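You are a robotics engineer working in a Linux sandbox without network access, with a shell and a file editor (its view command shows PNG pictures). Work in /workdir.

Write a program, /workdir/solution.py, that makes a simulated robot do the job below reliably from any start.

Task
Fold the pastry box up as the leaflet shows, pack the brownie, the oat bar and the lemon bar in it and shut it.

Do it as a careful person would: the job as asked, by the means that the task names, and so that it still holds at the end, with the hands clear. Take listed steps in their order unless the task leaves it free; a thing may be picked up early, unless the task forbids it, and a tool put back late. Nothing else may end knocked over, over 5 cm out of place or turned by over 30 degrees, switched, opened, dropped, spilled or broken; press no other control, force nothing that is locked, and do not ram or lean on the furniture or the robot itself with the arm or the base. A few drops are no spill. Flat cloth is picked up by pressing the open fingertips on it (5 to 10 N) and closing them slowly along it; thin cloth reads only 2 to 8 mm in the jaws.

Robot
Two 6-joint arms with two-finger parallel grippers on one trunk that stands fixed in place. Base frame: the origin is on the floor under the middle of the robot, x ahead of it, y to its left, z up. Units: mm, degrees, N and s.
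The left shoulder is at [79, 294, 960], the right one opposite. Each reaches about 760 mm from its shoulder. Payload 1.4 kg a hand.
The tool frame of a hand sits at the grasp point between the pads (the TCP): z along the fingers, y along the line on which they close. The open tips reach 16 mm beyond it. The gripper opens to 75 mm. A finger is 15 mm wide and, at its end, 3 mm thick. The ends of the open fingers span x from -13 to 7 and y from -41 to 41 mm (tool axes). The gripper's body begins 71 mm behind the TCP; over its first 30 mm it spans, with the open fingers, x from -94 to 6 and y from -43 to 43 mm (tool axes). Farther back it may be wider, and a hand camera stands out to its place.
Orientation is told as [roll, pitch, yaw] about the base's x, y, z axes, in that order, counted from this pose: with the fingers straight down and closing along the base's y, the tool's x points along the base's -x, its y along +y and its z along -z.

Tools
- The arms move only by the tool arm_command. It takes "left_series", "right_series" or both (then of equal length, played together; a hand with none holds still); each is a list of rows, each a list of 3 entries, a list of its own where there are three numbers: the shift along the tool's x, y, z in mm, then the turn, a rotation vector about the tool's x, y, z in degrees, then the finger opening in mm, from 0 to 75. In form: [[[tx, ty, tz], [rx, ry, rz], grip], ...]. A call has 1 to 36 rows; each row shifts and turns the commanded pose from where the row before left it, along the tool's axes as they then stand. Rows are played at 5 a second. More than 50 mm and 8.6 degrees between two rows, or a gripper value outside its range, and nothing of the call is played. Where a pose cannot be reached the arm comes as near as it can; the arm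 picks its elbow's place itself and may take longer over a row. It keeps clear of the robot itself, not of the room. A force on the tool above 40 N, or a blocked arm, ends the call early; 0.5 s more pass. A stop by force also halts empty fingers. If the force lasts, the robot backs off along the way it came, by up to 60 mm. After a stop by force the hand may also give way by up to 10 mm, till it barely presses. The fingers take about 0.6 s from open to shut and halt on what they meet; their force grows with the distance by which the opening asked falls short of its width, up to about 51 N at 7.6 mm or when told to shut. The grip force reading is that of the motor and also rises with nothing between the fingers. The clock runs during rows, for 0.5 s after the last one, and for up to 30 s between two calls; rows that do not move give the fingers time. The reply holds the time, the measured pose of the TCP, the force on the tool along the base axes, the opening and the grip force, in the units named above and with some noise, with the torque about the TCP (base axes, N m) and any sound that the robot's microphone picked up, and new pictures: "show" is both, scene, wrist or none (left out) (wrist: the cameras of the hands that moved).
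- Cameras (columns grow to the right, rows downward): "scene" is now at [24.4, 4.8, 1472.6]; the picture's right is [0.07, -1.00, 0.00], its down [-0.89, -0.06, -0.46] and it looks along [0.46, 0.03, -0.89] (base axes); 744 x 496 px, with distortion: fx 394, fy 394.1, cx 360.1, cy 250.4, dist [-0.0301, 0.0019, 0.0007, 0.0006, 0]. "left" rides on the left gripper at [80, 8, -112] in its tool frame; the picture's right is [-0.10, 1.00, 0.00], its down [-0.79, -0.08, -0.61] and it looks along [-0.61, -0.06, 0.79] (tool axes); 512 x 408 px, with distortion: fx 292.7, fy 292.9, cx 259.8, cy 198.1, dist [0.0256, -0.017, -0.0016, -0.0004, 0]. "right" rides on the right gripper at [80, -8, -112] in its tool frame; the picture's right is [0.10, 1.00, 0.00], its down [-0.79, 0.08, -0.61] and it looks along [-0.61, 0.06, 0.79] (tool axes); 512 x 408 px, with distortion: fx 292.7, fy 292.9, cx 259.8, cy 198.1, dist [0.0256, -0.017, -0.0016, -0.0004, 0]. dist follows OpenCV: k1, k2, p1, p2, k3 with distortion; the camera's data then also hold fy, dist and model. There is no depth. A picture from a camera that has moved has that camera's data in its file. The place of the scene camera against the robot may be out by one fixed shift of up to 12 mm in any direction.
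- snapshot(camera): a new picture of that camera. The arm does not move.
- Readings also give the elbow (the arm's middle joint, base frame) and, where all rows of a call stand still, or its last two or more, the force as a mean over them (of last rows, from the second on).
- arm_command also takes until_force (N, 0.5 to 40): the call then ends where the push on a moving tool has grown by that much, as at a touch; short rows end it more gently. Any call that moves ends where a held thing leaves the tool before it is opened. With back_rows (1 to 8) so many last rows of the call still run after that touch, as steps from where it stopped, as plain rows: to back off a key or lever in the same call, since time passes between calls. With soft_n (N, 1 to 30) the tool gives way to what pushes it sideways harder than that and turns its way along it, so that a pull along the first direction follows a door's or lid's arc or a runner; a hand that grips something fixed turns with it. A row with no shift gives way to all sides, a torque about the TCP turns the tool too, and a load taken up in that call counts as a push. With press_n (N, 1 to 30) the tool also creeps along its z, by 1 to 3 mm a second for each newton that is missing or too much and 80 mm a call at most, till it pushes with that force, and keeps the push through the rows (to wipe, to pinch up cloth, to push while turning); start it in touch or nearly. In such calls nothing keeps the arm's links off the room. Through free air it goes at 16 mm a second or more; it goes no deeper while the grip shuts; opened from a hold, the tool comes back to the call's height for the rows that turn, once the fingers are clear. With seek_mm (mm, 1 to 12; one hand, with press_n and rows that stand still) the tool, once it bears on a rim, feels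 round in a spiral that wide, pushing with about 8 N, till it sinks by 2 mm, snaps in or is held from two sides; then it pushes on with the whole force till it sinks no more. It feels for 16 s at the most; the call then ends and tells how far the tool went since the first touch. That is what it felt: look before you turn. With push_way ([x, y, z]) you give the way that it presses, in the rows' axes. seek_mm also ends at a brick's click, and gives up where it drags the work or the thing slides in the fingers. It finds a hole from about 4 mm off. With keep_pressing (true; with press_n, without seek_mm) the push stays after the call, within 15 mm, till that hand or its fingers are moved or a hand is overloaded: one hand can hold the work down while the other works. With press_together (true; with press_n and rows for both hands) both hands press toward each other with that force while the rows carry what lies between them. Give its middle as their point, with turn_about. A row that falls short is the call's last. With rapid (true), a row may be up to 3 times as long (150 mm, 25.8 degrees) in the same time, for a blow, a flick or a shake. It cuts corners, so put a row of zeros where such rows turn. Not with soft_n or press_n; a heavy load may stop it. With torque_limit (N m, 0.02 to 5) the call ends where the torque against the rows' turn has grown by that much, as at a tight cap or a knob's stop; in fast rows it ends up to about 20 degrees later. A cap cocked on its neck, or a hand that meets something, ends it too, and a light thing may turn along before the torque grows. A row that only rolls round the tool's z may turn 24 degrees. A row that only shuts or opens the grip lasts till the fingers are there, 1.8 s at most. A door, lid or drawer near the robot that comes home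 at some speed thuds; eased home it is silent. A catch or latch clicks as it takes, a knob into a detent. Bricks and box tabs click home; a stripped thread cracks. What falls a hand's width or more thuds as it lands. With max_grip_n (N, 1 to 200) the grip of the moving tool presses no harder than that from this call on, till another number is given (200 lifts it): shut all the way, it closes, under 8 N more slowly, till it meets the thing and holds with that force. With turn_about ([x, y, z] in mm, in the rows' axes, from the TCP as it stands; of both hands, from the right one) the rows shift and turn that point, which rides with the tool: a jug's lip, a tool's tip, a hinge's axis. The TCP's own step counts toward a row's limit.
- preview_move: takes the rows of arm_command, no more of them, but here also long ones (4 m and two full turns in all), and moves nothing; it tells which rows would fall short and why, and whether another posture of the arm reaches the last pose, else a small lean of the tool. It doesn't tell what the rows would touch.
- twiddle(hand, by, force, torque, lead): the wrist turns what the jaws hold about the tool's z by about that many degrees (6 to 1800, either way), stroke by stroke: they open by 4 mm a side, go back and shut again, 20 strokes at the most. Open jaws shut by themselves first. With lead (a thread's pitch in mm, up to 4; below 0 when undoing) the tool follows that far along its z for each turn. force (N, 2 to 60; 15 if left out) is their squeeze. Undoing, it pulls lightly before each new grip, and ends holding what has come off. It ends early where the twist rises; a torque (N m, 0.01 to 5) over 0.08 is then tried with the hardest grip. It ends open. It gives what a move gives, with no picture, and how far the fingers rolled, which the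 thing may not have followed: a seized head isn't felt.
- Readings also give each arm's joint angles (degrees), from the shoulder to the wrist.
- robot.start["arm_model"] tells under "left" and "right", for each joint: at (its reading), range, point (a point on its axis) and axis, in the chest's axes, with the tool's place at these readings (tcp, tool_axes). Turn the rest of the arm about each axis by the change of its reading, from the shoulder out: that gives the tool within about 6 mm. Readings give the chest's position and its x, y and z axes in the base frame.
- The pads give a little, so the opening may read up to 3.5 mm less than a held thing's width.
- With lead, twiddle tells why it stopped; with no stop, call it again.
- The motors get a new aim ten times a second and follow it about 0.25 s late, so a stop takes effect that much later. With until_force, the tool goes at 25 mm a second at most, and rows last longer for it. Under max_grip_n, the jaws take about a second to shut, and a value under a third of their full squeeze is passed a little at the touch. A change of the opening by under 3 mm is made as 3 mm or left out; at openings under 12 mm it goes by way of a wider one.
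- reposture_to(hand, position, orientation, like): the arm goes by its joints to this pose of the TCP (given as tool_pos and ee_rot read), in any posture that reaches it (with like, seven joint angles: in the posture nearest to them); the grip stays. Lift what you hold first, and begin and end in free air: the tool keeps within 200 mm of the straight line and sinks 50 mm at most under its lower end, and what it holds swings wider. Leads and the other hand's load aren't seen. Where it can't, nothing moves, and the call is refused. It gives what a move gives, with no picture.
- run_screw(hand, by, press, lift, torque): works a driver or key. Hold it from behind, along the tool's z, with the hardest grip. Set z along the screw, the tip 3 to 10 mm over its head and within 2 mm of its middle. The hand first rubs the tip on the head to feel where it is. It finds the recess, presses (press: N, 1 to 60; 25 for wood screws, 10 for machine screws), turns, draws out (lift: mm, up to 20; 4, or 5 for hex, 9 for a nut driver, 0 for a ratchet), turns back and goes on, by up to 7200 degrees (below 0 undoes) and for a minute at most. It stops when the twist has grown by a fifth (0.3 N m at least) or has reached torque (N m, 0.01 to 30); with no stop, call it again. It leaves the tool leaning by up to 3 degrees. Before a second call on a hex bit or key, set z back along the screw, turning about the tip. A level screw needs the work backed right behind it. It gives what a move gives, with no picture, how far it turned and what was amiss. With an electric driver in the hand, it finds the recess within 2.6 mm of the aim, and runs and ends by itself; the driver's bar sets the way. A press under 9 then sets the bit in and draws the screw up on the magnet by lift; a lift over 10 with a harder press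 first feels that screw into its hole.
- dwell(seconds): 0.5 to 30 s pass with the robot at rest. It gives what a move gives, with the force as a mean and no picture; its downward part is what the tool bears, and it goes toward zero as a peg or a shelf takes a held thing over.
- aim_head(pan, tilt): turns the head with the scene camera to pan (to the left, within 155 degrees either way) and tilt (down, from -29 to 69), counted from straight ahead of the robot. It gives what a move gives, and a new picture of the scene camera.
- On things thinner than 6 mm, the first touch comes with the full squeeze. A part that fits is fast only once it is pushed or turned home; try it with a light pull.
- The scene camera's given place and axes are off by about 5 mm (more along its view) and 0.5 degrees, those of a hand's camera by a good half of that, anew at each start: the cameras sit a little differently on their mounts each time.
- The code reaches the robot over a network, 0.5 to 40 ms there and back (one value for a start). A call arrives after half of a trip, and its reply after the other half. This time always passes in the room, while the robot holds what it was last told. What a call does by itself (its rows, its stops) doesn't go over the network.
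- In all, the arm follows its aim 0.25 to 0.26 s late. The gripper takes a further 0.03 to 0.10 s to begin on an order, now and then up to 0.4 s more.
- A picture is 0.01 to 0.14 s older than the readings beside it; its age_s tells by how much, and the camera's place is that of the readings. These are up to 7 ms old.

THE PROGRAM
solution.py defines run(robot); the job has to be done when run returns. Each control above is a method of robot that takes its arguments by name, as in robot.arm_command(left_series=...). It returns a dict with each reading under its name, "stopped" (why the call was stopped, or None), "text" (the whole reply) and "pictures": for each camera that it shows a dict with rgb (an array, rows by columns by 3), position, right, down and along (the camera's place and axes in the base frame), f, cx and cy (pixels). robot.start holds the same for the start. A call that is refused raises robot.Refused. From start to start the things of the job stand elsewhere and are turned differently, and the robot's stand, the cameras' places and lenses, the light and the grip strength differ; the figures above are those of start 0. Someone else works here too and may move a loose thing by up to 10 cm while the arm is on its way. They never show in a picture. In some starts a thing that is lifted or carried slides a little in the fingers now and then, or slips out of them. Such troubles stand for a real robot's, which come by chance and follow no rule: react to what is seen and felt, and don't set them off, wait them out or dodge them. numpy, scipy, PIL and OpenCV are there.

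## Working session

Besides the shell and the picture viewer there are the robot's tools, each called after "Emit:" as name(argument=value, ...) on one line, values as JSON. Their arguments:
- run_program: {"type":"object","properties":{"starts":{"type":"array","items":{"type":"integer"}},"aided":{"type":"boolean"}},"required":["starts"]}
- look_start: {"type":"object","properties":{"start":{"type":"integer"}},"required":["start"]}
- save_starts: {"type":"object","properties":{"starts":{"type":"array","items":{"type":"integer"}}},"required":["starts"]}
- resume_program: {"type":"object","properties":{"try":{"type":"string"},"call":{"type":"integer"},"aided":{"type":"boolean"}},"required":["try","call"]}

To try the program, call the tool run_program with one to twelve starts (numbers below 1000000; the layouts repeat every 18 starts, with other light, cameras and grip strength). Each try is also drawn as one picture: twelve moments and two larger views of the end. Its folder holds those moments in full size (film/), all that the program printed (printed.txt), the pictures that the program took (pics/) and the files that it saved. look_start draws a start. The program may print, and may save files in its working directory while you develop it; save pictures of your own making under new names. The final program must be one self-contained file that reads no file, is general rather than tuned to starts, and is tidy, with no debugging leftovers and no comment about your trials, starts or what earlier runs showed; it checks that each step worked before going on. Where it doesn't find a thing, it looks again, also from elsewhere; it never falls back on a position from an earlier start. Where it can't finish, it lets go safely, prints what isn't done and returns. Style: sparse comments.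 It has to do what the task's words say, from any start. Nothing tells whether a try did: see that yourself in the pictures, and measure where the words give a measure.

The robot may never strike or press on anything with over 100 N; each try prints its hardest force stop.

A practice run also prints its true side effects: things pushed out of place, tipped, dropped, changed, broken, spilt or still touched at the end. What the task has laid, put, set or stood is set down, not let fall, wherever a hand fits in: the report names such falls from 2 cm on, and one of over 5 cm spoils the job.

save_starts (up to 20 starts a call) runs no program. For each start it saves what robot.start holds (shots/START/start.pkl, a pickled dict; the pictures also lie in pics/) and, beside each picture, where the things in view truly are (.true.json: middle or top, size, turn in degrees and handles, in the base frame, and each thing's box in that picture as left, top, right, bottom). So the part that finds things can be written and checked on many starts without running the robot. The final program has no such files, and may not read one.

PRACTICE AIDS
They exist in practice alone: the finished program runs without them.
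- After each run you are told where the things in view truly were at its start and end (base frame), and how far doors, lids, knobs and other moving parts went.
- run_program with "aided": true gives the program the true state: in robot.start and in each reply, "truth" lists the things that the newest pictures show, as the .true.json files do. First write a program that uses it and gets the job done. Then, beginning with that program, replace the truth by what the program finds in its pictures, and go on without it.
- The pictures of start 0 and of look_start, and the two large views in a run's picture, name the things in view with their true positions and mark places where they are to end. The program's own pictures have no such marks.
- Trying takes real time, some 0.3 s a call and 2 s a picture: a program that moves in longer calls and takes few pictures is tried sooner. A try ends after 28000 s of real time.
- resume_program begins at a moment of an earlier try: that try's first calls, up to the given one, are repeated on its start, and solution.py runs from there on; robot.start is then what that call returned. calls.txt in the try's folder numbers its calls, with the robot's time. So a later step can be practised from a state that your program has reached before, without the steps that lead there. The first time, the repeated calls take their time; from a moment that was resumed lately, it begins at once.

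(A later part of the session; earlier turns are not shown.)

View /workdir/v/m0.png

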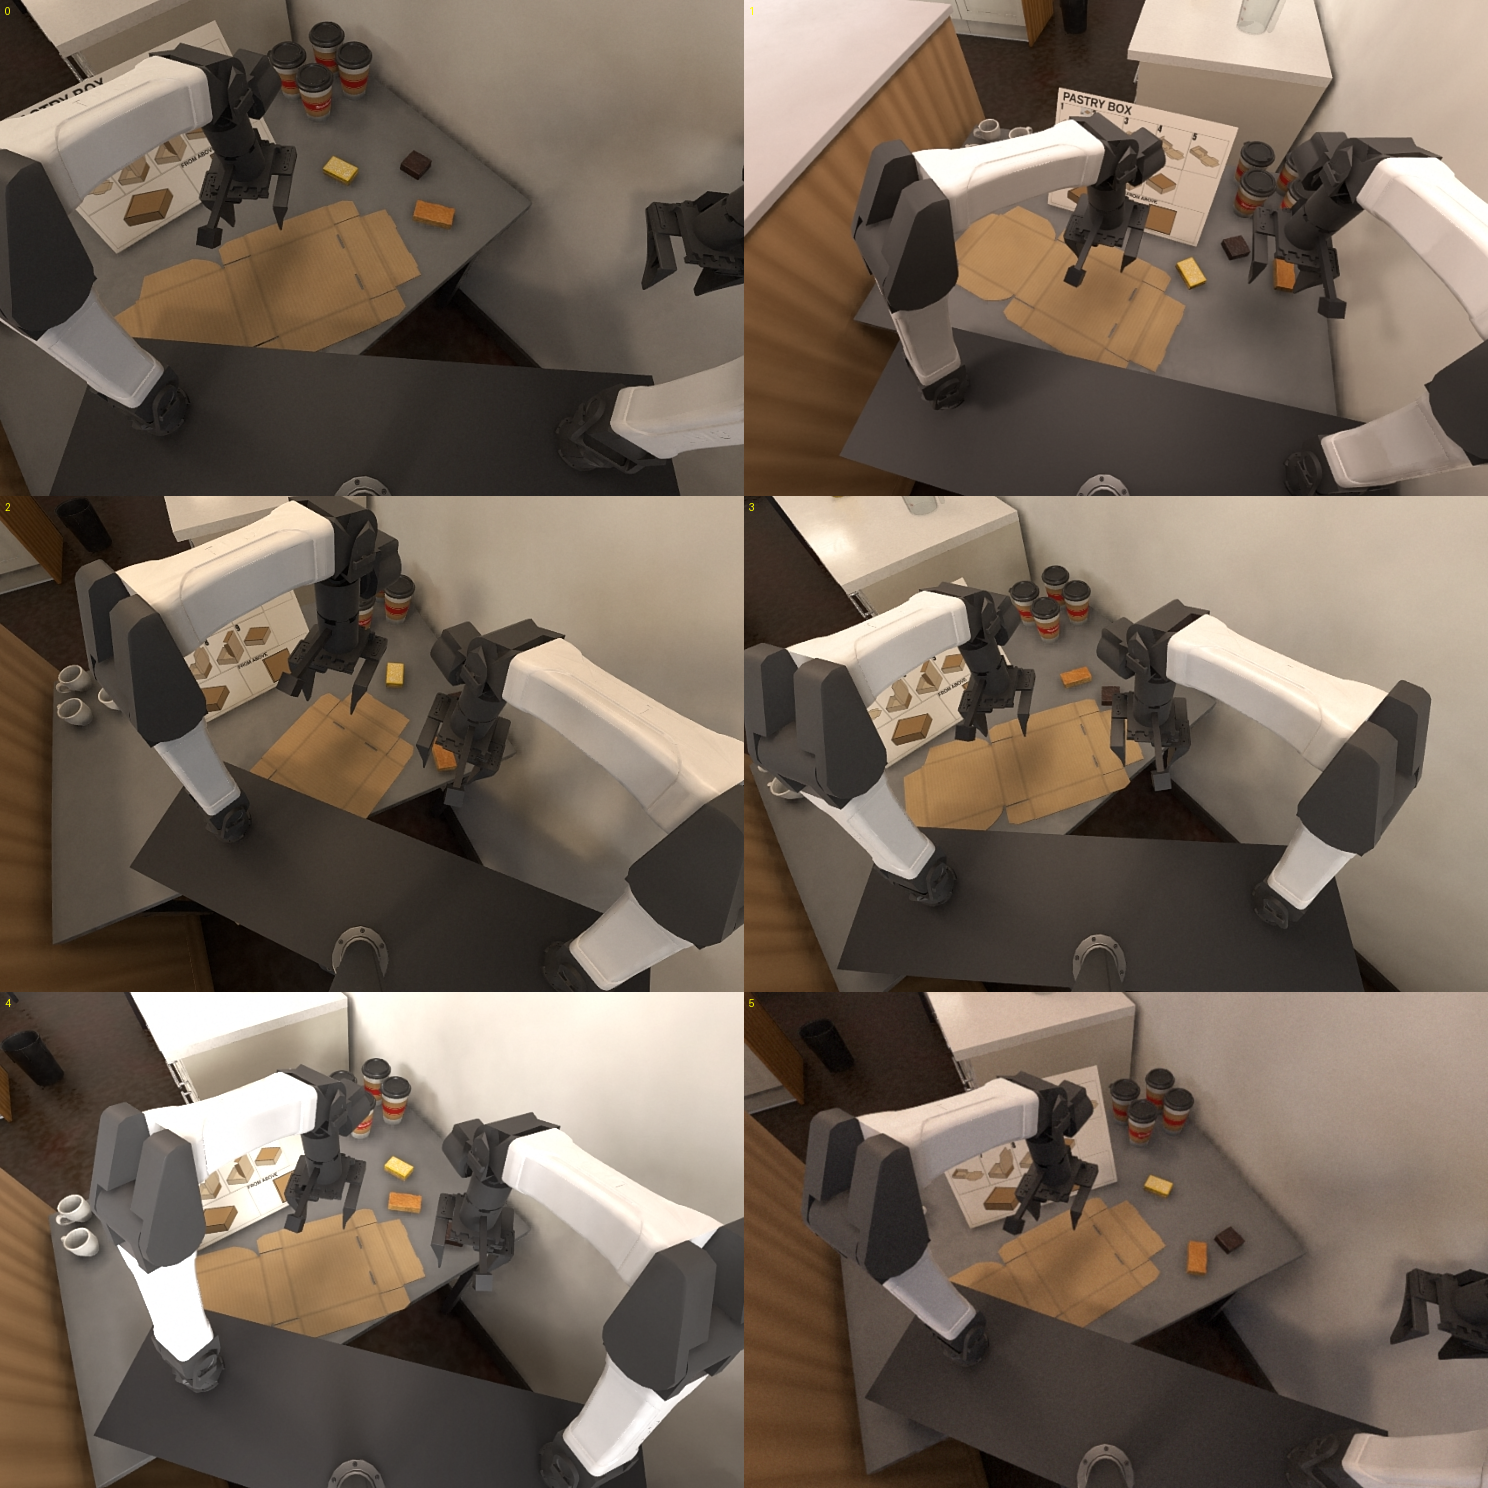

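View /workdir/v/m1.png

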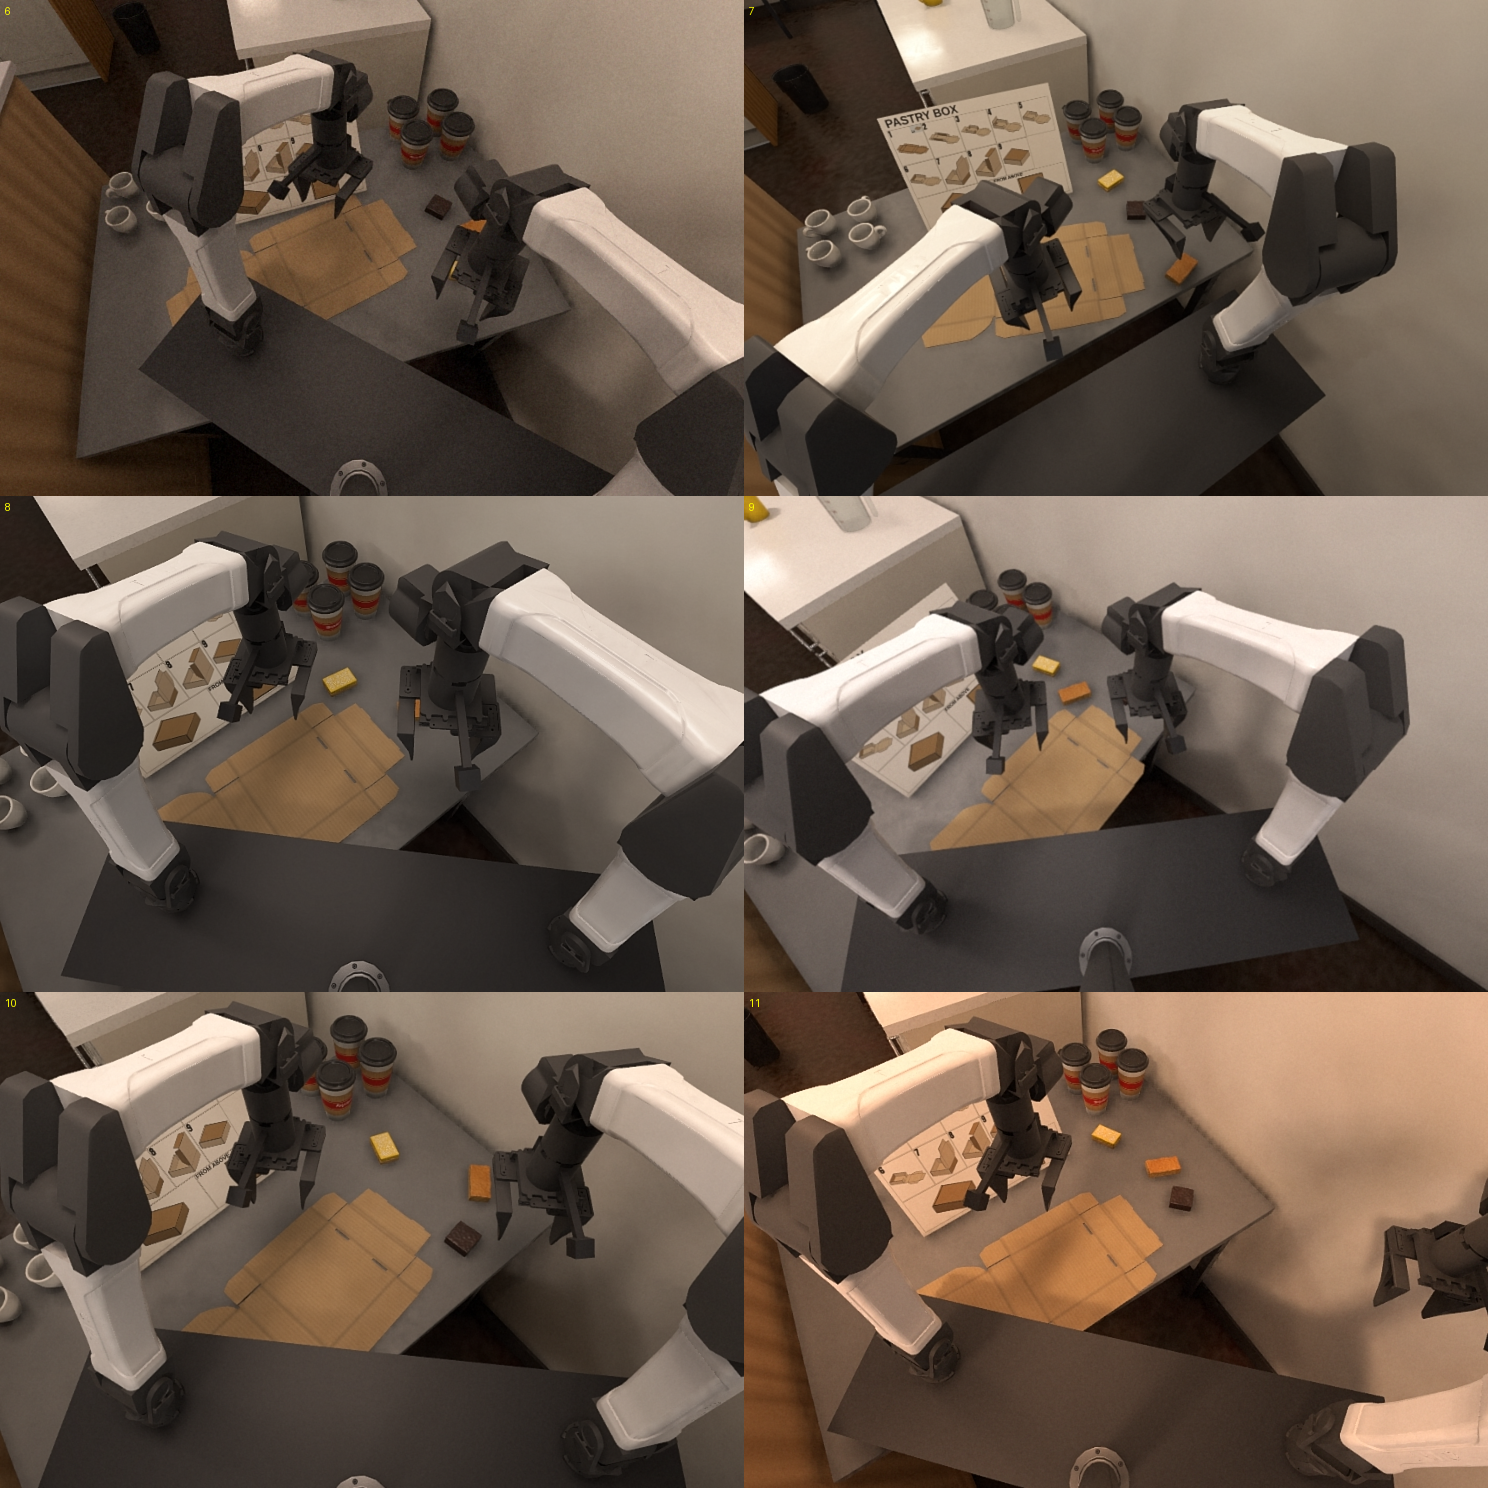

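View /workdir/v/m2.png

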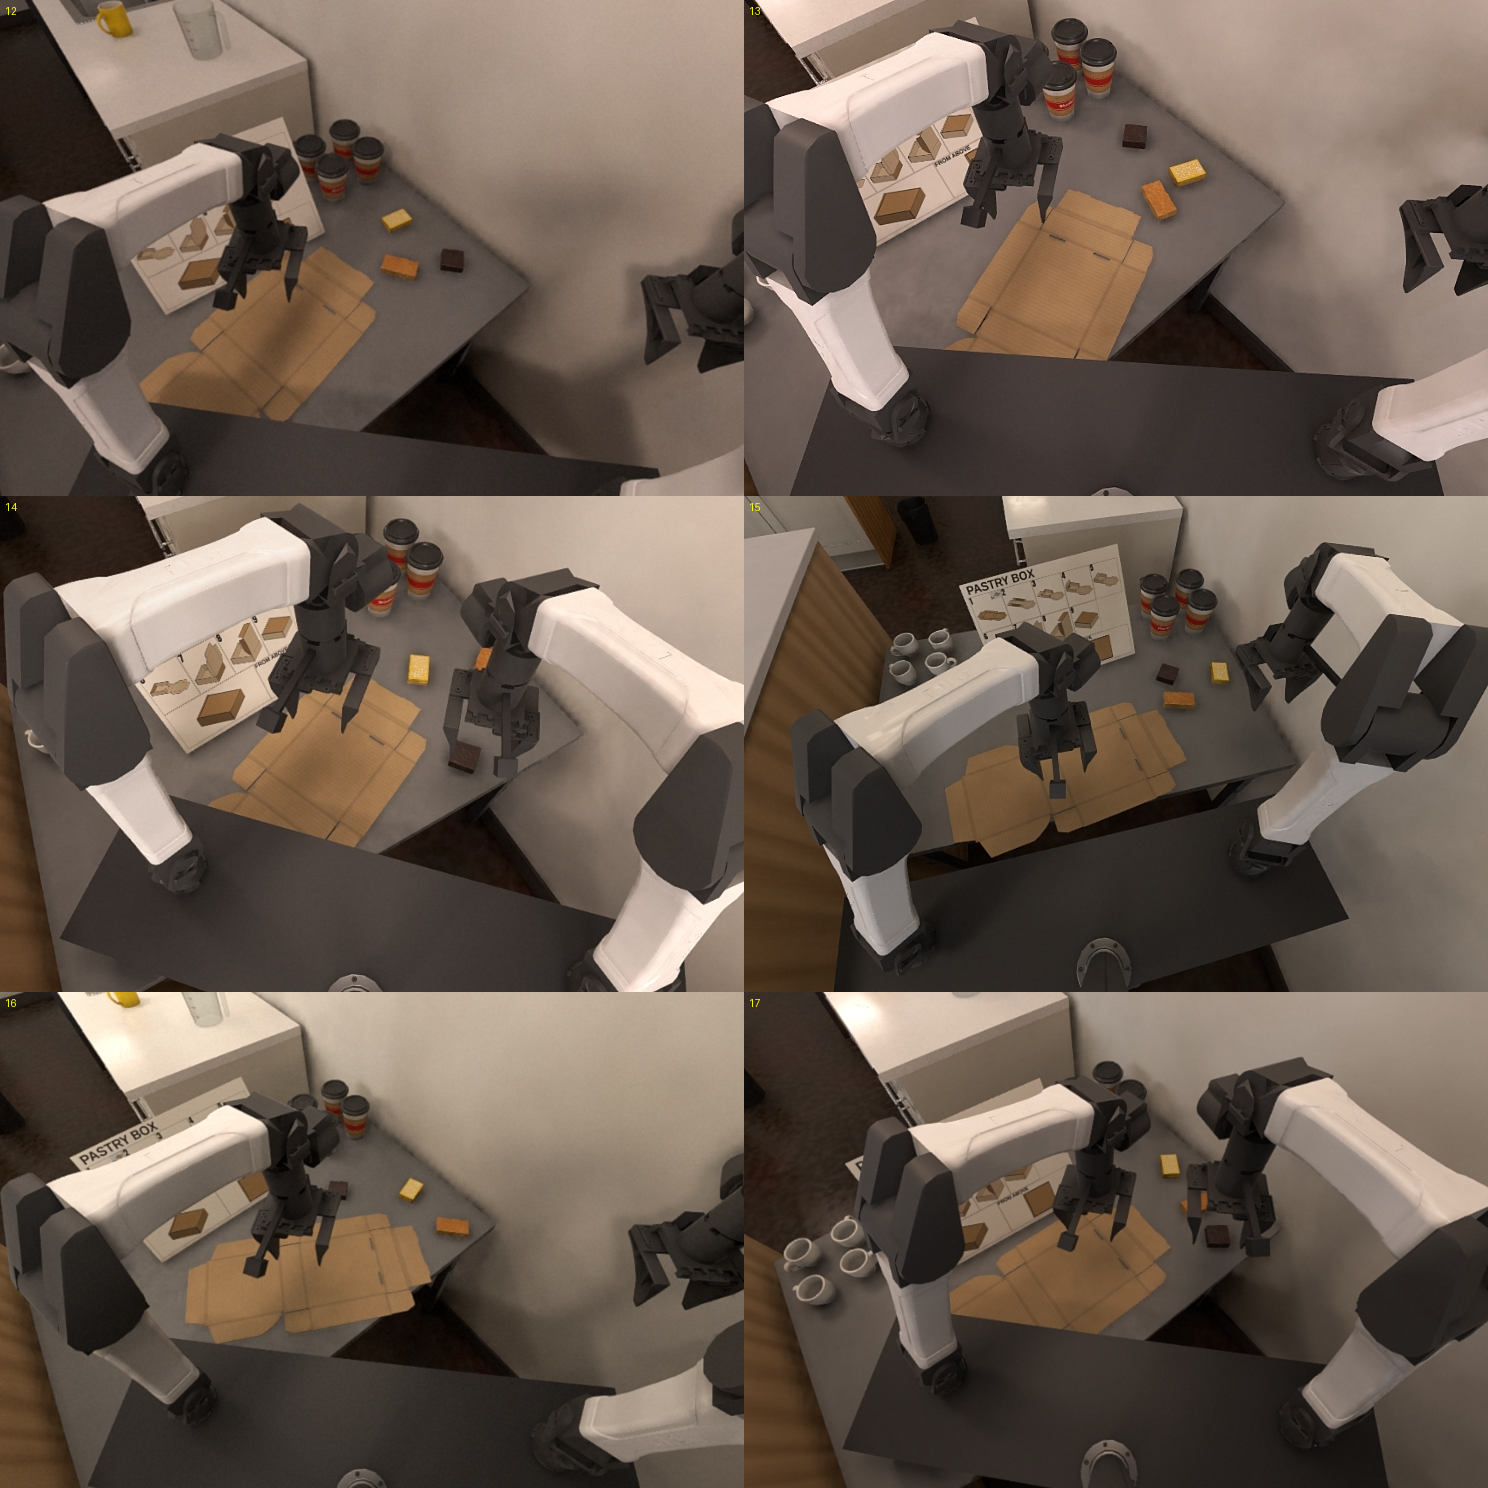

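```bash
cd /workdir; python3 -c "
import json,pickle,numpy as np
for s in range(18):
    T={}
    for c in ['scene','left','right']:
        for t in json.load(open(f'shots/{s}/pics/000_{c}.true.json'))['things']: T[t['name']]=t
    d=pickle.load(open(f'shots/{s}/start.pkl','rb'))
    b=T['pastry box']
    print(s,b['centre'],b['size'],b['yaw'],T.get('pastry box inside',{}).get('size'),[ (n[0],T[n]['centre'][:2],T[n]['size'],T[n]['yaw']) for n in ['brownie','oat bar','lemon bar'] if n in T], d['chest position'][2])
"
python3 -c "
import json,pickle,numpy as np
for s in [0,1,7,15,16]:
    T={}
    for c in ['scene','left','right']:
        for t in json.load(open(f'shots/{s}/pics/000_{c}.true.json'))['things']: T[t['name']]=t
    b=T['pastry box']; a=np.radians(b['yaw']); R=np.array([[np.cos(a),np.sin(a),0],[-np.sin(a),np.cos(a),0],[0,0,1]])
    print(s)
    for n,t in T.items():
        if 'pivot' in t: print('  ',n,np.round(R@(np.array(t['centre'])-b['centre']),0),'piv',np.round(R@(np.array(t['pivot'])-b['centre']),0),np.round(R@t['axis'],1),[np.round(R@(np.array(h)-b['centre']),0) for h in t.get('handles',[])],t['shut_open'])
"
```

```text
0 [336.0, 138.0, 741.0] [183.0, 193.0, 3.0] 28.0 [156.0, 156.0] [('b', [632.0, -76.0], [55.0, 55.0, 24.0], -35.0), ('o', [499.0, -116.0], [85.0, 45.0, 22.0], -102.0), ('l', [603.0, 98.0], [70.0, 45.0, 21.0], 63.0)] 960.0
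1 [335.0, 121.0, 741.0] [183.0, 193.0, 3.0] -16.0 [156.0, 156.0] [('b', [541.0, -214.0], [55.0, 55.0, 24.0], -152.0), ('o', [490.0, -334.0], [85.0, 45.0, 22.0], 0.0), ('l', [442.0, -108.0], [70.0, 45.0, 21.0], 35.0)] 960.0
2 [286.0, 210.0, 741.0] [183.0, 193.0, 3.0] 75.0 [156.0, 156.0] [('b', [563.0, -30.0], [55.0, 55.0, 24.0], 125.0), ('o', [406.0, -30.0], [85.0, 45.0, 22.0], 30.0), ('l', [585.0, 156.0], [70.0, 45.0, 21.0], 17.0)] 960.0
3 [392.0, 137.0, 741.0] [183.0, 193.0, 3.0] 23.0 [156.0, 156.0] [('b', [585.0, 1.0], [55.0, 55.0, 24.0], 2.0), ('o', [650.0, 108.0], [85.0, 45.0, 22.0], 114.0), ('l', [565.0, -116.0], [70.0, 45.0, 21.0], 11.0)] 959.9
4 [351.0, 167.0, 741.0] [183.0, 193.0, 3.0] 32.0 [156.0, 156.0] [('b', [517.0, -109.0], [55.0, 55.0, 24.0], -89.0), ('o', [585.0, 28.0], [85.0, 45.0, 22.0], -85.0), ('l', [698.0, 66.0], [70.0, 45.0, 21.0], -113.0)] 960.0
5 [338.0, 203.0, 741.0] [183.0, 193.0, 3.0] 52.0 [156.0, 156.0] [('b', [517.0, -143.0], [55.0, 55.0, 24.0], 51.0), ('o', [440.0, -74.0], [85.0, 45.0, 22.0], -170.0), ('l', [626.0, 72.0], [70.0, 45.0, 21.0], 83.0)] 959.9
6 [329.0, 299.0, 741.0] [183.0, 193.0, 3.0] 58.0 [156.0, 156.0] [('b', [596.0, 111.0], [55.0, 55.0, 24.0], 174.0), ('o', [579.0, 2.0], [85.0, 45.0, 22.0], -35.0), ('l', [448.0, -18.0], [70.0, 45.0, 21.0], 109.0)] 960.2
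7 [448.0, -140.0, 741.0] [183.0, 193.0, 3.0] -19.0 [156.0, 156.0] [('b', [516.0, -426.0], [55.0, 55.0, 24.0], 151.0), ('o', [296.0, -421.0], [85.0, 45.0, 22.0], 109.0), ('l', [653.0, -423.0], [70.0, 45.0, 21.0], 103.0)] 960.0
8 [299.0, 165.0, 741.0] [183.0, 193.0, 3.0] 45.0 [156.0, 156.0] [('b', [525.0, -198.0], [55.0, 55.0, 24.0], 178.0), ('o', [502.0, -64.0], [85.0, 45.0, 22.0], -79.0), ('l', [559.0, 121.0], [70.0, 45.0, 21.0], -53.0)] 960.0
9 [325.0, 56.0, 741.0] [183.0, 193.0, 3.0] 44.0 [156.0, 156.0] [('b', [555.0, -131.0], [55.0, 55.0, 24.0], -48.0), ('o', [572.0, 9.0], [85.0, 45.0, 22.0], -74.0), ('l', [681.0, 84.0], [70.0, 45.0, 21.0], 59.0)] 960.4
10 [316.0, 97.0, 741.0] [183.0, 193.0, 3.0] 54.0 [156.0, 156.0] [('b', [430.0, -159.0], [55.0, 55.0, 24.0], 54.0), ('o', [571.0, -197.0], [85.0, 45.0, 22.0], 179.0), ('l', [646.0, 17.0], [70.0, 45.0, 21.0], 26.0)] 959.9
11 [326.0, 161.0, 741.0] [183.0, 193.0, 3.0] 47.0 [156.0, 156.0] [('b', [556.0, -71.0], [55.0, 55.0, 24.0], -90.0), ('o', [645.0, -12.0], [85.0, 45.0, 22.0], -67.0), ('l', [715.0, 154.0], [70.0, 45.0, 21.0], 72.0)] 959.8
12 [380.0, 215.0, 741.0] [183.0, 193.0, 3.0] 58.0 [156.0, 156.0] [('b', [596.0, -153.0], [55.0, 55.0, 24.0], 87.0), ('o', [560.0, -27.0], [85.0, 45.0, 22.0], -100.0), ('l', [710.0, -9.0], [70.0, 45.0, 21.0], 127.0)] 959.9
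13 [329.0, 127.0, 741.0] [183.0, 193.0, 3.0] 69.0 [156.0, 156.0] [('b', [712.0, -9.0], [55.0, 55.0, 24.0], -95.0), ('o', [534.0, -65.0], [85.0, 45.0, 22.0], 26.0), ('l', [611.0, -128.0], [70.0, 45.0, 21.0], 114.0)] 960.0
14 [349.0, 164.0, 741.0] [183.0, 193.0, 3.0] 70.0 [156.0, 156.0] [('b', [423.0, -98.0], [55.0, 55.0, 24.0], 83.0), ('o', [675.0, -110.0], [85.0, 45.0, 22.0], -7.0), ('l', [617.0, 37.0], [70.0, 45.0, 21.0], 8.0)] 960.1
15 [379.0, -87.0, 741.0] [183.0, 193.0, 3.0] 9.0 [156.0, 156.0] [('b', [605.0, -350.0], [55.0, 55.0, 24.0], 143.0), ('o', [507.0, -350.0], [85.0, 45.0, 22.0], 73.0), ('l', [574.0, -503.0], [70.0, 45.0, 21.0], -17.0)] 959.8
16 [409.0, 101.0, 741.0] [183.0, 193.0, 3.0] 18.0 [156.0, 156.0] [('b', [652.0, 145.0], [55.0, 55.0, 24.0], 91.0), ('o', [557.0, -181.0], [85.0, 45.0, 22.0], -92.0), ('l', [674.0, -67.0], [70.0, 45.0, 21.0], 155.0)] 959.9
17 [335.0, 117.0, 741.0] [183.0, 193.0, 3.0] 45.0 [156.0, 156.0] [('b', [464.0, -205.0], [55.0, 55.0, 24.0], 97.0), ('o', [552.0, -158.0], [85.0, 45.0, 22.0], 122.0), ('l', [673.0, -78.0], [70.0, 45.0, 21.0], -169.0)] 960.0
0
   pastry box back wall [  1. 124.   0.] piv [ 1. 96.  0.] [ 1. -0.  0.] [] [90.0, 0.0]
   pastry box right side [119.  -1.   0.] piv [91. -1.  0.] [-0. -1.  0.] [] [90.0, 0.0]
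   pastry box right back ear [120. 121.   0.] piv [120.  92.   0.] [ 1. -0.  0.] [array([116., 143.,   0.])] [90.0, 0.0]
   pastry box left side [-119.   -0.    0.] piv [-92.   0.   0.] [0. 1. 0.] [] [90.0, 0.0]
   pastry box left back ear [-118.  123.    0.] piv [-119.   94.    0.] [ 1. -0.  0.] [array([-107.,  145.,    0.])] [90.0, 0.0]
   pastry box front wall [  -1. -125.    0.] piv [ -1. -97.   0.] [-1.  0.  0.] [] [90.0, 0.0]
   pastry box lid [  2. 242.   0.] piv [  1. 151.   0.] [ 1. -0.  0.] [] [90.0, 0.0]
   pastry box right front ear [ 119. -124.    0.] piv [120. -94.   0.] [-1.  0.  0.] [array([ 114., -146.,    0.])] [90.0, 0.0]
   pastry box right lid wing [110. 246.   0.] piv [ 89. 242.   0.] [-0. -1.  0.] [array([128., 258.,   0.])] [90.0, 0.0]
   pastry box wall top [  -1. -156.    0.] piv [  -1. -153.    0.] [-1.  0.  0.] [] [90.0, 0.0]
   pastry box left front ear [-119. -122.    0.] piv [-120.  -92.    0.] [-1.  0.  0.] [array([-109., -145.,    0.])] [90.0, 0.0]
1
   pastry box front wall [  -1. -124.    0.] piv [ -0. -97.   0.] [-1.  0.  0.] [] [90.0, 0.0]
   pastry box left side [-119.    0.    0.] piv [-92.   1.   0.] [0. 1. 0.] [] [90.0, 0.0]
   pastry box wall top [  -0. -155.    0.] piv [  -0. -152.    0.] [-1.  0.  0.] [] [90.0, 0.0]
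   pastry box right side [120.  -1.   0.] piv [92. -1.  0.] [-0. -1.  0.] [] [90.0, 0.0]
   pastry box left front ear [-119. -122.    0.] piv [-120.  -93.    0.] [-1.  0.  0.] [array([-108., -144.,    0.])] [90.0, 0.0]
   pastry box inner wall [  -1. -185.    0.] piv [  -0. -158.    0.] [-1.  0.  0.] [array([  -0., -205.,    0.])] [90.0, 0.0]
   pastry box right front ear [ 119. -123.    0.] piv [119. -94.   0.] [-1.  0.  0.] [array([ 115., -146.,    0.])] [90.0, 0.0]
   pastry box back wall [  1. 124.   0.] piv [ 0. 97.  0.] [ 1. -0.  0.] [] [90.0, 0.0]
   pastry box left back ear [-118.  123.    0.] piv [-118.   94.    0.] [ 1. -0.  0.] [array([-107.,  146.,    0.])] [90.0, 0.0]
   pastry box right back ear [120. 122.   0.] piv [120.  93.   0.] [ 1. -0.  0.] [array([116., 144.,   0.])] [90.0, 0.0]
7
   pastry box left side [-120.    0.    0.] piv [-92.   0.   0.] [-0.  1.  0.] [] [90.0, 0.0]
   pastry box left back ear [-120.  122.    0.] piv [-121.   93.    0.] [1. 0. 0.] [array([-109.,  145.,    0.])] [90.0, 0.0]
   pastry box inner wall [   0. -185.    0.] piv [   1. -158.    0.] [-1. -0.  0.] [array([   1., -205.,    0.])] [90.0, 0.0]
   pastry box left front ear [-118. -123.    0.] piv [-120.  -94.    0.] [-1. -0.  0.] [array([-107., -146.,    0.])] [90.0, 0.0]
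   pastry box wall top [   1. -155.    0.] piv [   0. -151.    0.] [-1. -0.  0.] [] [90.0, 0.0]
   pastry box front wall [   0. -124.    0.] piv [  0. -96.   0.] [-1. -0.  0.] [] [90.0, 0.0]
   pastry box back wall [ -2. 124.   0.] piv [-1. 97.  0.] [1. 0. 0.] [] [90.0, 0.0]
   pastry box left lid wing [-110.  247.    0.] piv [-89. 243.   0.] [-0.  1.  0.] [array([-127.,  260.,    0.])] [90.0, 0.0]
   pastry box right front ear [ 119. -122.    0.] piv [119. -92.   0.] [-1. -0.  0.] [array([ 115., -144.,    0.])] [90.0, 0.0]
   pastry box lid [ -1. 244.   0.] piv [ -1. 152.   0.] [1. 0. 0.] [] [90.0, 0.0]
   pastry box right side [118.   1.   0.] piv [91.  1.  0.] [ 0. -1.  0.] [] [90.0, 0.0]
15
   pastry box left back ear [-119.  124.    0.] piv [-120.   95.    0.] [ 1. -0.  0.] [array([-107.,  147.,    0.])] [90.0, 0.0]
   pastry box back wall [  0. 124.   0.] piv [ 0. 97.  0.] [ 1. -0.  0.] [] [90.0, 0.0]
   pastry box left side [-119.    2.    0.] piv [-92.   1.   0.] [0. 1. 0.] [] [90.0, 0.0]
   pastry box left lid wing [-108.  248.    0.] piv [-86. 244.   0.] [0. 1. 0.] [array([-125.,  261.,    0.])] [90.0, 0.0]
   pastry box lid [  1. 244.   0.] piv [  1. 152.   0.] [ 1. -0.  0.] [] [90.0, 0.0]
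   pastry box right back ear [120. 123.   0.] piv [120.  93.   0.] [ 1. -0.  0.] [array([115., 145.,   0.])] [90.0, 0.0]
   pastry box inner wall [  -2. -185.    0.] piv [  -2. -158.    0.] [-1.  0.  0.] [array([  -2., -204.,    0.])] [90.0, 0.0]
   pastry box left front ear [-121. -122.    0.] piv [-121.  -92.    0.] [-1.  0.  0.] [array([-110., -144.,    0.])] [90.0, 0.0]
   pastry box right side [118.  -1.   0.] piv [91. -0.  0.] [-0. -1.  0.] [] [90.0, 0.0]
   pastry box wall top [  -1. -155.    0.] piv [  -2. -151.    0.] [-1.  0.  0.] [] [90.0, 0.0]
   pastry box front wall [  -1. -123.    0.] piv [ -1. -96.   0.] [-1.  0.  0.] [] [90.0, 0.0]
16
   pastry box left back ear [-119.  123.    0.] piv [-119.   92.    0.] [1. 0. 0.] [array([-108.,  146.,    0.])] [90.0, 0.0]
   pastry box left side [-119.   -0.    0.] piv [-91.   0.   0.] [-0.  1.  0.] [] [90.0, 0.0]
   pastry box back wall [  0. 124.   0.] piv [-0. 97.  0.] [1. 0. 0.] [] [90.0, 0.0]
   pastry box left lid wing [-109.  247.    0.] piv [-87. 243.   0.] [-0.  1.  0.] [array([-126.,  260.,    0.])] [90.0, 0.0]
   pastry box lid [  0. 243.   0.] piv [ -0. 151.   0.] [1. 0. 0.] [] [90.0, 0.0]
   pastry box left front ear [-119. -122.    0.] piv [-120.  -94.    0.] [-1. -0.  0.] [array([-107., -146.,    0.])] [90.0, 0.0]
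   pastry box right back ear [119. 123.   0.] piv [120.  94.   0.] [1. 0. 0.] [array([115., 146.,   0.])] [90.0, 0.0]
   pastry box front wall [   1. -124.    0.] piv [  0. -97.   0.] [-1. -0.  0.] [] [90.0, 0.0]
   pastry box right side [120.  -0.   0.] piv [92.  1.  0.] [ 0. -1.  0.] [] [90.0, 0.0]
   pastry box wall top [   1. -155.    0.] piv [   0. -151.    0.] [-1. -0.  0.] [] [90.0, 0.0]
   pastry box right lid wing [109. 247.   0.] piv [ 86. 243.   0.] [ 0. -1.  0.] [array([125., 260.,   0.])] [90.0, 0.0]
```

```bash
cd /workdir
cat > lib0.py <<'EOF'
import numpy as np
from scipy.spatial.transform import Rotation as Rot
R0=np.diag([-1.,1,-1])
def rpy2R(r): return Rot.from_euler('xyz',r,degrees=True).as_matrix()@R0
def pose(st,h): return np.array(st[h+'_tool_pos'],float), rpy2R(st[h+'_ee_rot'])
def rows_between(p0,Ra,p1,Rb,g,step=40,ang=8):
    rv=Rot.from_matrix(Ra.T@Rb).as_rotvec()
    n=int(max(1,np.ceil(np.linalg.norm(p1-p0)/step),np.ceil(np.degrees(np.linalg.norm(rv))/ang)))
    rows=[];R=Ra
    for i in range(n):
        rows.append([list(map(float,R.T@(p1-p0)/n)),list(map(float,np.degrees(rv)/n)),float(g)])
        R=R@Rot.from_rotvec(rv/n).as_matrix()
    return rows
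EOF
cat > solution.py <<'EOF'
import sys; sys.path.insert(0,'/workdir')
from lib0 import *
def run(robot):
    st=robot.start
    print([k for k in st]); print([m for m in dir(robot) if not m.startswith('_')])
    T={t['name']:t for t in st['truth']} if isinstance(st['truth'],list) else st['truth']
    print(T.keys())
    p,R=pose(st,'left')
    def go(p1,R1,g=75,show='none'):
        nonlocal p,R
        r=robot.arm_command(left_series=rows_between(p,R,np.array(p1,float),R1,g),show=show)
        p,R=np.array(p1,float),R1
        print('cmd',p1,'got',r['left_tool_pos'],r['left_ee_rot'],r['left_ft_force'],r['left_joint angles'],r['time'],r['stopped'])
        return r
    r=go([450,100,950],rpy2R([0,-20,-25]))
    print(r['text'])
    r=go([560,-100,900],rpy2R([0,-15,-25]),show='both')
    r=go([560,-100,900],rpy2R([0,-15,-25]))
    r=go([560,-100,900],rpy2R([0,-15,-25]))
    r=go([600,-130,950],rpy2R([0,-15,-25]),show='wrist')
    r=go([630,-80,900],rpy2R([0,-15,-25]),show='wrist')
    r=go([590,-170,900],rpy2R([0,-15,-25]),show='wrist')
    r=go([200,300,1000],rpy2R([0,0,0]),show='scene')
EOF
```

```text
(no output)
```

Emit:
run_program(starts=[7], aided=true)

```text
start 7: the program ran to its end; ended at 11 s after 8 calls; force stops 0; side effects: none; picture: runs/002_start7/film.png
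truly, at the start (base frame, mm): pastry box middle [448.0, -140.0, 741.0], turned -19.0 degrees; brownie middle [516.0, -426.0, 752.0], turned 151.0 degrees; pastry box inside top [448.0, -138.0, 743.0], turned -19.0 degrees; oat bar middle [296.0, -421.0, 751.0], turned 109.0 degrees; lemon bar middle [653.0, -423.0, 750.0], turned 103.0 degrees; pastry box left side middle [335.0, -101.0, 741.0], turned to 0.0 degrees (shut 90.0, open 0.0); pastry box left back ear middle [374.0, 15.0, 741.0], turned to 0.0 degrees (shut 90.0, open 0.0); pastry box inner wall middle [388.0, -315.0, 741.0], turned to -0.0 degrees (shut 90.0, open 0.0); pastry box left front ear middle [296.0, -218.0, 741.0], turned to -0.0 degrees (shut 90.0, open 0.0); pastry box wall top middle [398.0, -287.0, 741.0], turned to -0.0 degrees (shut 90.0, open 0.0); pastry box front wall middle [408.0, -257.0, 741.0], turned to -0.0 degrees (shut 90.0, open 0.0); pastry box back wall middle [487.0, -22.0, 741.0], turned to -0.0 degrees (shut 90.0, open 0.0); pastry box left lid wing middle [424.0, 129.0, 741.0], turned to 0.0 degrees (shut 90.0, open 0.0); pastry box right front ear middle [521.0, -294.0, 741.0], turned to -0.0 degrees (shut 90.0, open 0.0); pastry box lid middle [526.0, 91.0, 741.0], turned to 0.0 degrees (shut 90.0, open 0.0); pastry box right side middle [560.0, -178.0, 741.0], turned to 0.0 degrees (shut 90.0, open 0.0)
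truly, at the end (base frame, mm): pastry box middle [448.0, -140.0, 741.0], turned -19.0 degrees; brownie middle [516.0, -426.0, 752.0], turned 151.0 degrees; pastry box inside top [448.0, -138.0, 743.0], turned -19.0 degrees; oat bar middle [296.0, -421.0, 751.0], turned 109.0 degrees; lemon bar middle [653.0, -423.0, 750.0], turned 103.0 degrees; pastry box inner wall middle [388.0, -315.0, 741.0], turned to -0.0 degrees (shut 90.0, open 0.0); pastry box left front ear middle [296.0, -218.0, 741.0], turned to -0.0 degrees (shut 90.0, open 0.0); pastry box wall top middle [398.0, -287.0, 741.0], turned to -0.0 degrees (shut 90.0, open 0.0); pastry box front wall middle [408.0, -257.0, 741.0], turned to -0.0 degrees (shut 90.0, open 0.0); pastry box right front ear middle [521.0, -294.0, 741.0], turned to -0.0 degrees (shut 90.0, open 0.0); pastry box left side middle [335.0, -101.0, 741.0], turned to 0.0 degrees (shut 90.0, open 0.0); pastry box right side middle [560.0, -178.0, 741.0], turned to 0.0 degrees (shut 90.0, open 0.0)
truly, parts that move: pastry box left side turns from 90 (shut) to 0 (open) degrees: 0 at the start, 0 to 0 on the way, 0 at the end; pastry box left back ear turns from 90 (shut) to 0 (open) degrees: 0 at the start, 0 to 0 on the way, 0 at the end; pastry box inner wall turns from 90 (shut) to 0 (open) degrees: -0 at the start, -0 to -0 on the way, -0 at the end; pastry box left front ear turns from 90 (shut) to 0 (open) degrees: -0 at the start, -0 to -0 on the way, -0 at the end; pastry box wall top turns from 90 (shut) to 0 (open) degrees: -0 at the start, -0 to -0 on the way, -0 at the end; pastry box front wall turns from 90 (shut) to 0 (open) degrees: -0 at the start, -0 to -0 on the way, -0 at the end; pastry box back wall turns from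 90 (shut) to 0 (open) degrees: -0 at the start, -0 to -0 on the way, -0 at the end; pastry box left lid wing turns from 90 (shut) to 0 (open) degrees: 0 at the start, 0 to 0 on the way, 0 at the end
_force', 'left_joint angles', 'left_elbow', 'right_tool_pos', 'right_ee_rot', 'right_ft_force', 'right_ft_torque', 'right_opening', 'right_gripper_force', 'right_joint angles', 'right_elbow', 'chest position', 'chest axes', 'head pan, tilt', 'truth', 'pictures', 'arm_model']
['Refused', 'start']
dict_keys(['pastry box', 'brownie', 'pastry box inside', 'oat bar', 'lemon bar', 'pastry box left side', 'pastry box left back ear', 'pastry box inner wall', 'pastry box left front ear', 'pastry box wall top', 'pastry box front wall', 'pastry box back wall', 'pastry box left lid wing', 'pastry box right front ear', 'pastry box lid', 'pastry box right side'])
cmd [450, 100, 950] got [450.3, 99.5, 948.8] [-0.1, -19.5, -25.1] [3.7, -2.7, 0.4] [27.2, 28.9, 0.0, 75.2, 56.4, 90.6, 2.0] 1.7 None
time: 1.7
left_tool_pos: [450.3, 99.5, 948.8]
left_ee_rot: [-0.1, -19.5, -25.1]
left_ft_force: [3.7, -2.7, 0.4]
left_ft_torque: [0.04, 0.03, 0.06]
left_opening: 74.9
left_gripper_force: 0.0
left_joint angles: [27.2, 28.9, 0.0, 75.2, 56.4, 90.6, 2.0]
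left_elbow: [190.9, 232.1, 1191.1]
right_tool_pos: [253.5, -374.1, 951.5]
right_ee_rot: [0.1, -0.2, 0.1]
right_ft_force: [0.4, 0.2, 0.2]
right_ft_torque: [-0.01, -0.01, -0.01]
right_opening: 74.9
right_gripper_force: 0.0
right_joint angles: [-17.4, -4.8, 0.0, 115.6, 69.0, 89.9, -17.5]
right_elbow: [58.1, -299.0, 1223.0]
left joints allow a turn about the tool's z of: [120.0, -120.0]
chest position: [-0.1, 0.1, 960.0]
chest axes: [[1.0, 0.0, 0.0], [0.0, 1.0, 0.0], [0.0, 0.0, 1.0]]
head pan, tilt: [-29.8, 56.9]
cmd [560, -100, 900] got [497.7, 13.6, 927.8] [0.1, -18.2, -24.9] [-3.0, 2.0, -0.8] [33.4, 62.7, 0.0, 20.5, 78.9, 92.8, 8.1] 2.9 None
cmd [560, -100, 900] got [497.9, 13.6, 927.9] [0.1, -18.2, -24.9] [-1.8, -0.1, 0.4] [33.4, 62.7, 0.0, 20.4, 78.9, 92.7, 8.0] 3.6 None
cmd [560, -100, 900] got [497.9, 13.6, 927.9] [0.1, -18.2, -24.9] [-0.9, 0.6, -0.4] [33.4, 62.7, 0.0, 20.4, 78.9, 92.7, 8.0] 4.3 None
cmd [600, -130, 950] got [497.9, 13.6, 927.9] [0.1, -18.2, -24.9] [-1.8, -0.3, 0.0] [33.4, 62.7, 0.0, 20.4, 78.9, 92.7, 8.0] 5.0 None
cmd [630, -80, 900] got [529.6, 62.8, 877.1] [0.2, -17.8, -25.0] [5.5, -2.8, 0.2] [26.9, 57.6, 0.0, 42.0, 62.5, 90.7, 1.8] 5.9 None
cmd [590, -170, 900] got [489.3, -27.2, 878.4] [0.0, -18.1, -25.2] [-5.0, 4.3, 0.0] [37.5, 65.8, 0.0, 26.0, 70.5, 93.8, 11.7] 7.1 None
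cmd [200, 300, 1000] got [104.2, 386.1, 956.5] [-15.9, -6.8, 1.3] [15.3, -26.5, 4.0] [-62.8, -24.5, 0.0, 129.8, 85.7, 76.7, -63.7] 10.8 None
```

```bash
cd /workdir; ls -R runs/002_start7; cat runs/002_start7/calls.txt | cut -c1-300
```

```text
runs/002_start7:
calls.txt
film
film.png
pics
printed.txt
solution.py

runs/002_start7/film:
00_0s.png
01_0s.png
02_3s.png
03_3s.png
04_3s.png
05_3s.png
06_11s.png
07_11s.png
08_11s.png
09_11s.png
10_11s.png
11_11s.png

runs/002_start7/pics:
000_left.json
000_left.png
000_right.json
000_right.png
000_scene.json
000_scene.png
002_left.json
002_left.png
002_scene.json
002_scene.png
005_left.json
005_left.png
006_left.json
006_left.png
007_left.json
007_left.png
008_scene.json
008_scene.png
1 1.7 s arm_command
2 2.9 s arm_command
3 3.6 s arm_command
4 4.3 s arm_command
5 5.0 s arm_command
6 5.9 s arm_command
7 7.1 s arm_command
8 10.8 s arm_command
```

View /workdir/runs/002_start7/film.png

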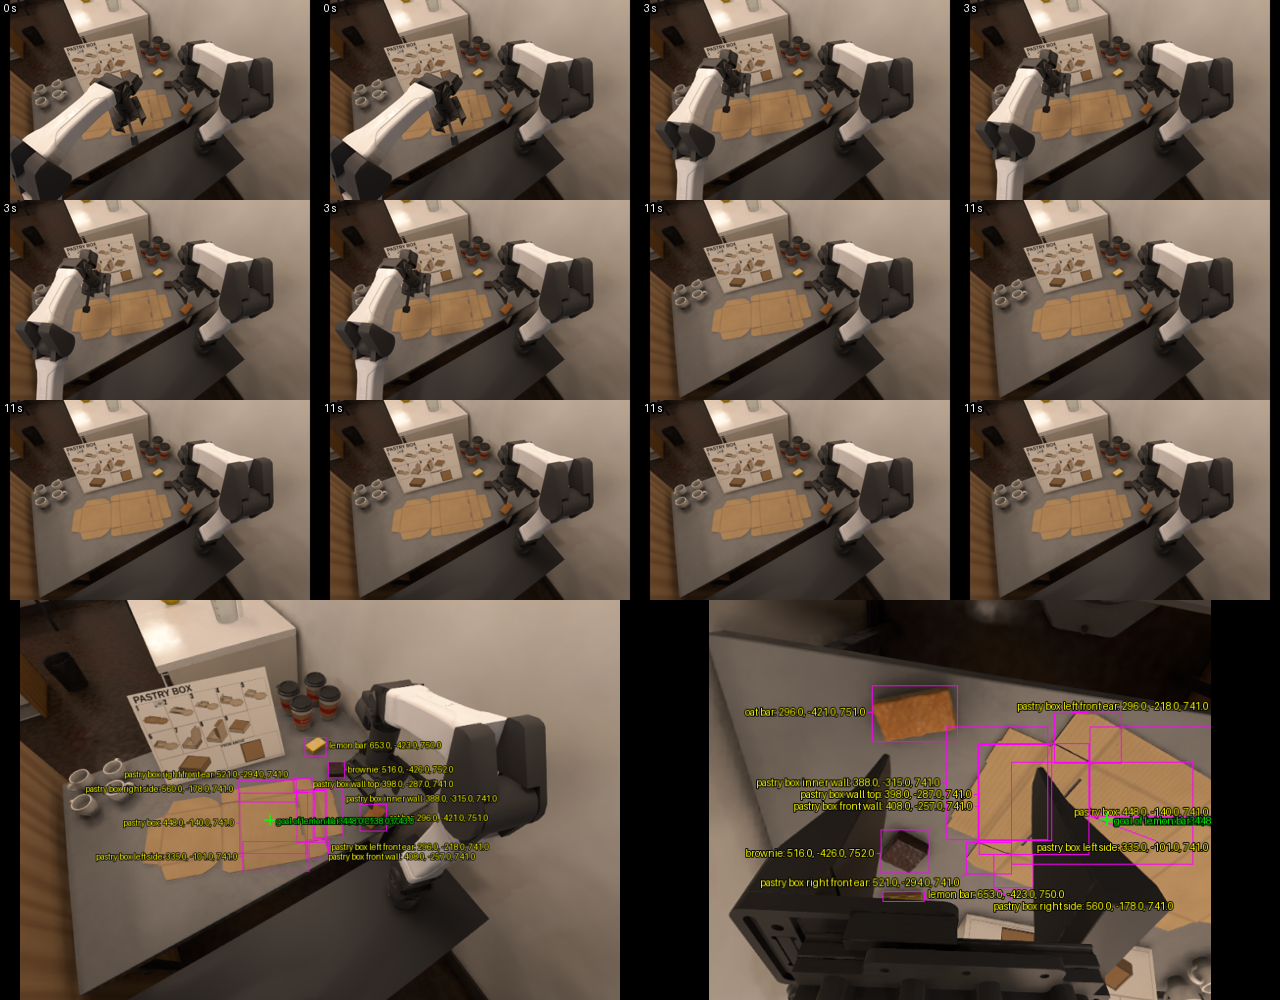

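```bash
cd /workdir; cat > kin.py <<'EOF'
import numpy as np
from scipy.spatial.transform import Rotation as Rot
R0=np.diag([-1.,1,-1])
def rpy2R(r): return Rot.from_euler('xyz',r,degrees=True).as_matrix()@R0
def rot(axis,deg):
    a=np.asarray(axis,float); a=a/np.linalg.norm(a); t=np.radians(deg)
    K=np.array([[0,-a[2],a[1]],[a[2],0,-a[0]],[-a[1],a[0],0]])
    return np.eye(3)+np.sin(t)*K+(1-np.cos(t))*K@K
class Arm:
    def __init__(s,st,h):
        m=st['arm_model'][h]; k=[0,1,3,4,5,6]
        C=np.array(st['chest axes'],float).T; c=np.array(st['chest position'],float)
        s.at=np.array(m['at'])[k]; s.rng=np.array(m['range'])[k]
        s.pt=np.array(m['point'])[k]@C.T+c; s.ax=np.array(m['axis'])[k]@C.T
        s.tcp=C@np.array(m['tcp'])+c; s.R=C@np.array(m['tool_axes']).T
    def fk(s,q,full=False):
        R=np.eye(3);t=np.zeros(3);P=[];A=[]
        for i in range(6):
            P.append(R@s.pt[i]+t);A.append(R@s.ax[i])
            Ri=rot(s.ax[i],q[i]-s.at[i]); t=t+R@(s.pt[i]-Ri@s.pt[i]); R=R@Ri
        if full: return R@s.tcp+t,R@s.R,np.array(P),np.array(A)
        return R@s.tcp+t,R@s.R
if __name__=='__main__':
    import pickle
    np.set_printoptions(precision=2,suppress=True)
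    for n in [0,7]:
      st=pickle.load(open(f'shots/{n}/start.pkl','rb'))
      for h in ['left','right']:
        a=Arm(st,h)
        p,R,P,A=a.fk([0,0,90,0,90,0],True)
        print(h,p,R,P,A,sep='\n')
    a=Arm(st,'left'); print(a.fk([33.4, 62.7, 20.5, 78.9, 92.8, 8.1]), rpy2R([0.1, -18.2, -24.9]))
EOF
python3 kin.py
```

```text
left
[ 565.16  300.12 1240.03]
[[-0.  0.  1.]
 [ 0.  1. -0.]
 [-1.  0. -0.]]
[[  59.9   300.1   919.1 ]
 [  79.86  300.1   960.  ]
 [  79.88  300.11 1223.97]
 [ 324.87  300.12 1283.99]
 [ 398.89  300.11 1323.52]
 [ 434.17  300.05 1283.98]]
[[ 0.  0. -1.]
 [ 0.  1.  0.]
 [ 0.  1.  0.]
 [ 0.  1.  0.]
 [-0.  0.  1.]
 [-1.  0.  0.]]
right
[ 565.27 -299.95 1240.04]
[[ 0.  0.  1.]
 [-0.  1. -0.]
 [-1.  0. -0.]]
[[  59.9  -299.9   919.1 ]
 [  79.89 -299.84  960.  ]
 [  79.91 -299.88 1224.03]
 [ 324.92 -299.88 1284.02]
 [ 398.95 -299.9  1323.53]
 [ 434.22 -299.94 1284.02]]
[[ 0.  0.  1.]
 [-0.  1.  0.]
 [-0.  1. -0.]
 [-0.  1.  0.]
 [ 0.  0. -1.]
 [ 1. -0. -0.]]
left
[ 565.25  300.2  1240.03]
[[ 0.  0.  1.]
 [ 0.  1. -0.]
 [-1.  0.  0.]]
[[  59.9   300.1   919.1 ]
 [  79.91  300.02  960.  ]
 [  79.9   300.11 1224.  ]
 [ 324.9   300.13 1284.05]
 [ 398.95  300.06 1323.55]
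 [ 434.2   300.13 1284.09]]
[[ 0.  0. -1.]
 [-0.  1.  0.]
 [-0.  1. -0.]
 [-0.  1. -0.]
 [-0. -0.  1.]
 [-1.  0. -0.]]
right
[ 565.29 -299.93 1240.05]
[[ 0.  0.  1.]
 [-0.  1. -0.]
 [-1. -0.  0.]]
[[  59.9  -299.9   919.1 ]
 [  79.92 -299.91  960.  ]
 [  79.88 -299.83 1224.03]
 [ 324.92 -299.86 1284.08]
 [ 398.91 -299.92 1323.53]
 [ 434.22 -299.97 1284.03]]
[[ 0.  0.  1.]
 [ 0.  1.  0.]
 [ 0.  1. -0.]
 [ 0.  1.  0.]
 [ 0. -0. -1.]
 [ 1. -0.  0.]]
(array([497.79,  13.79, 927.52]), array([[-0.86,  0.42,  0.28],
       [ 0.4 ,  0.91, -0.13],
       [-0.31,  0.  , -0.95]])) [[-0.86  0.42  0.28]
 [ 0.4   0.91 -0.13]
 [-0.31  0.   -0.95]]
```

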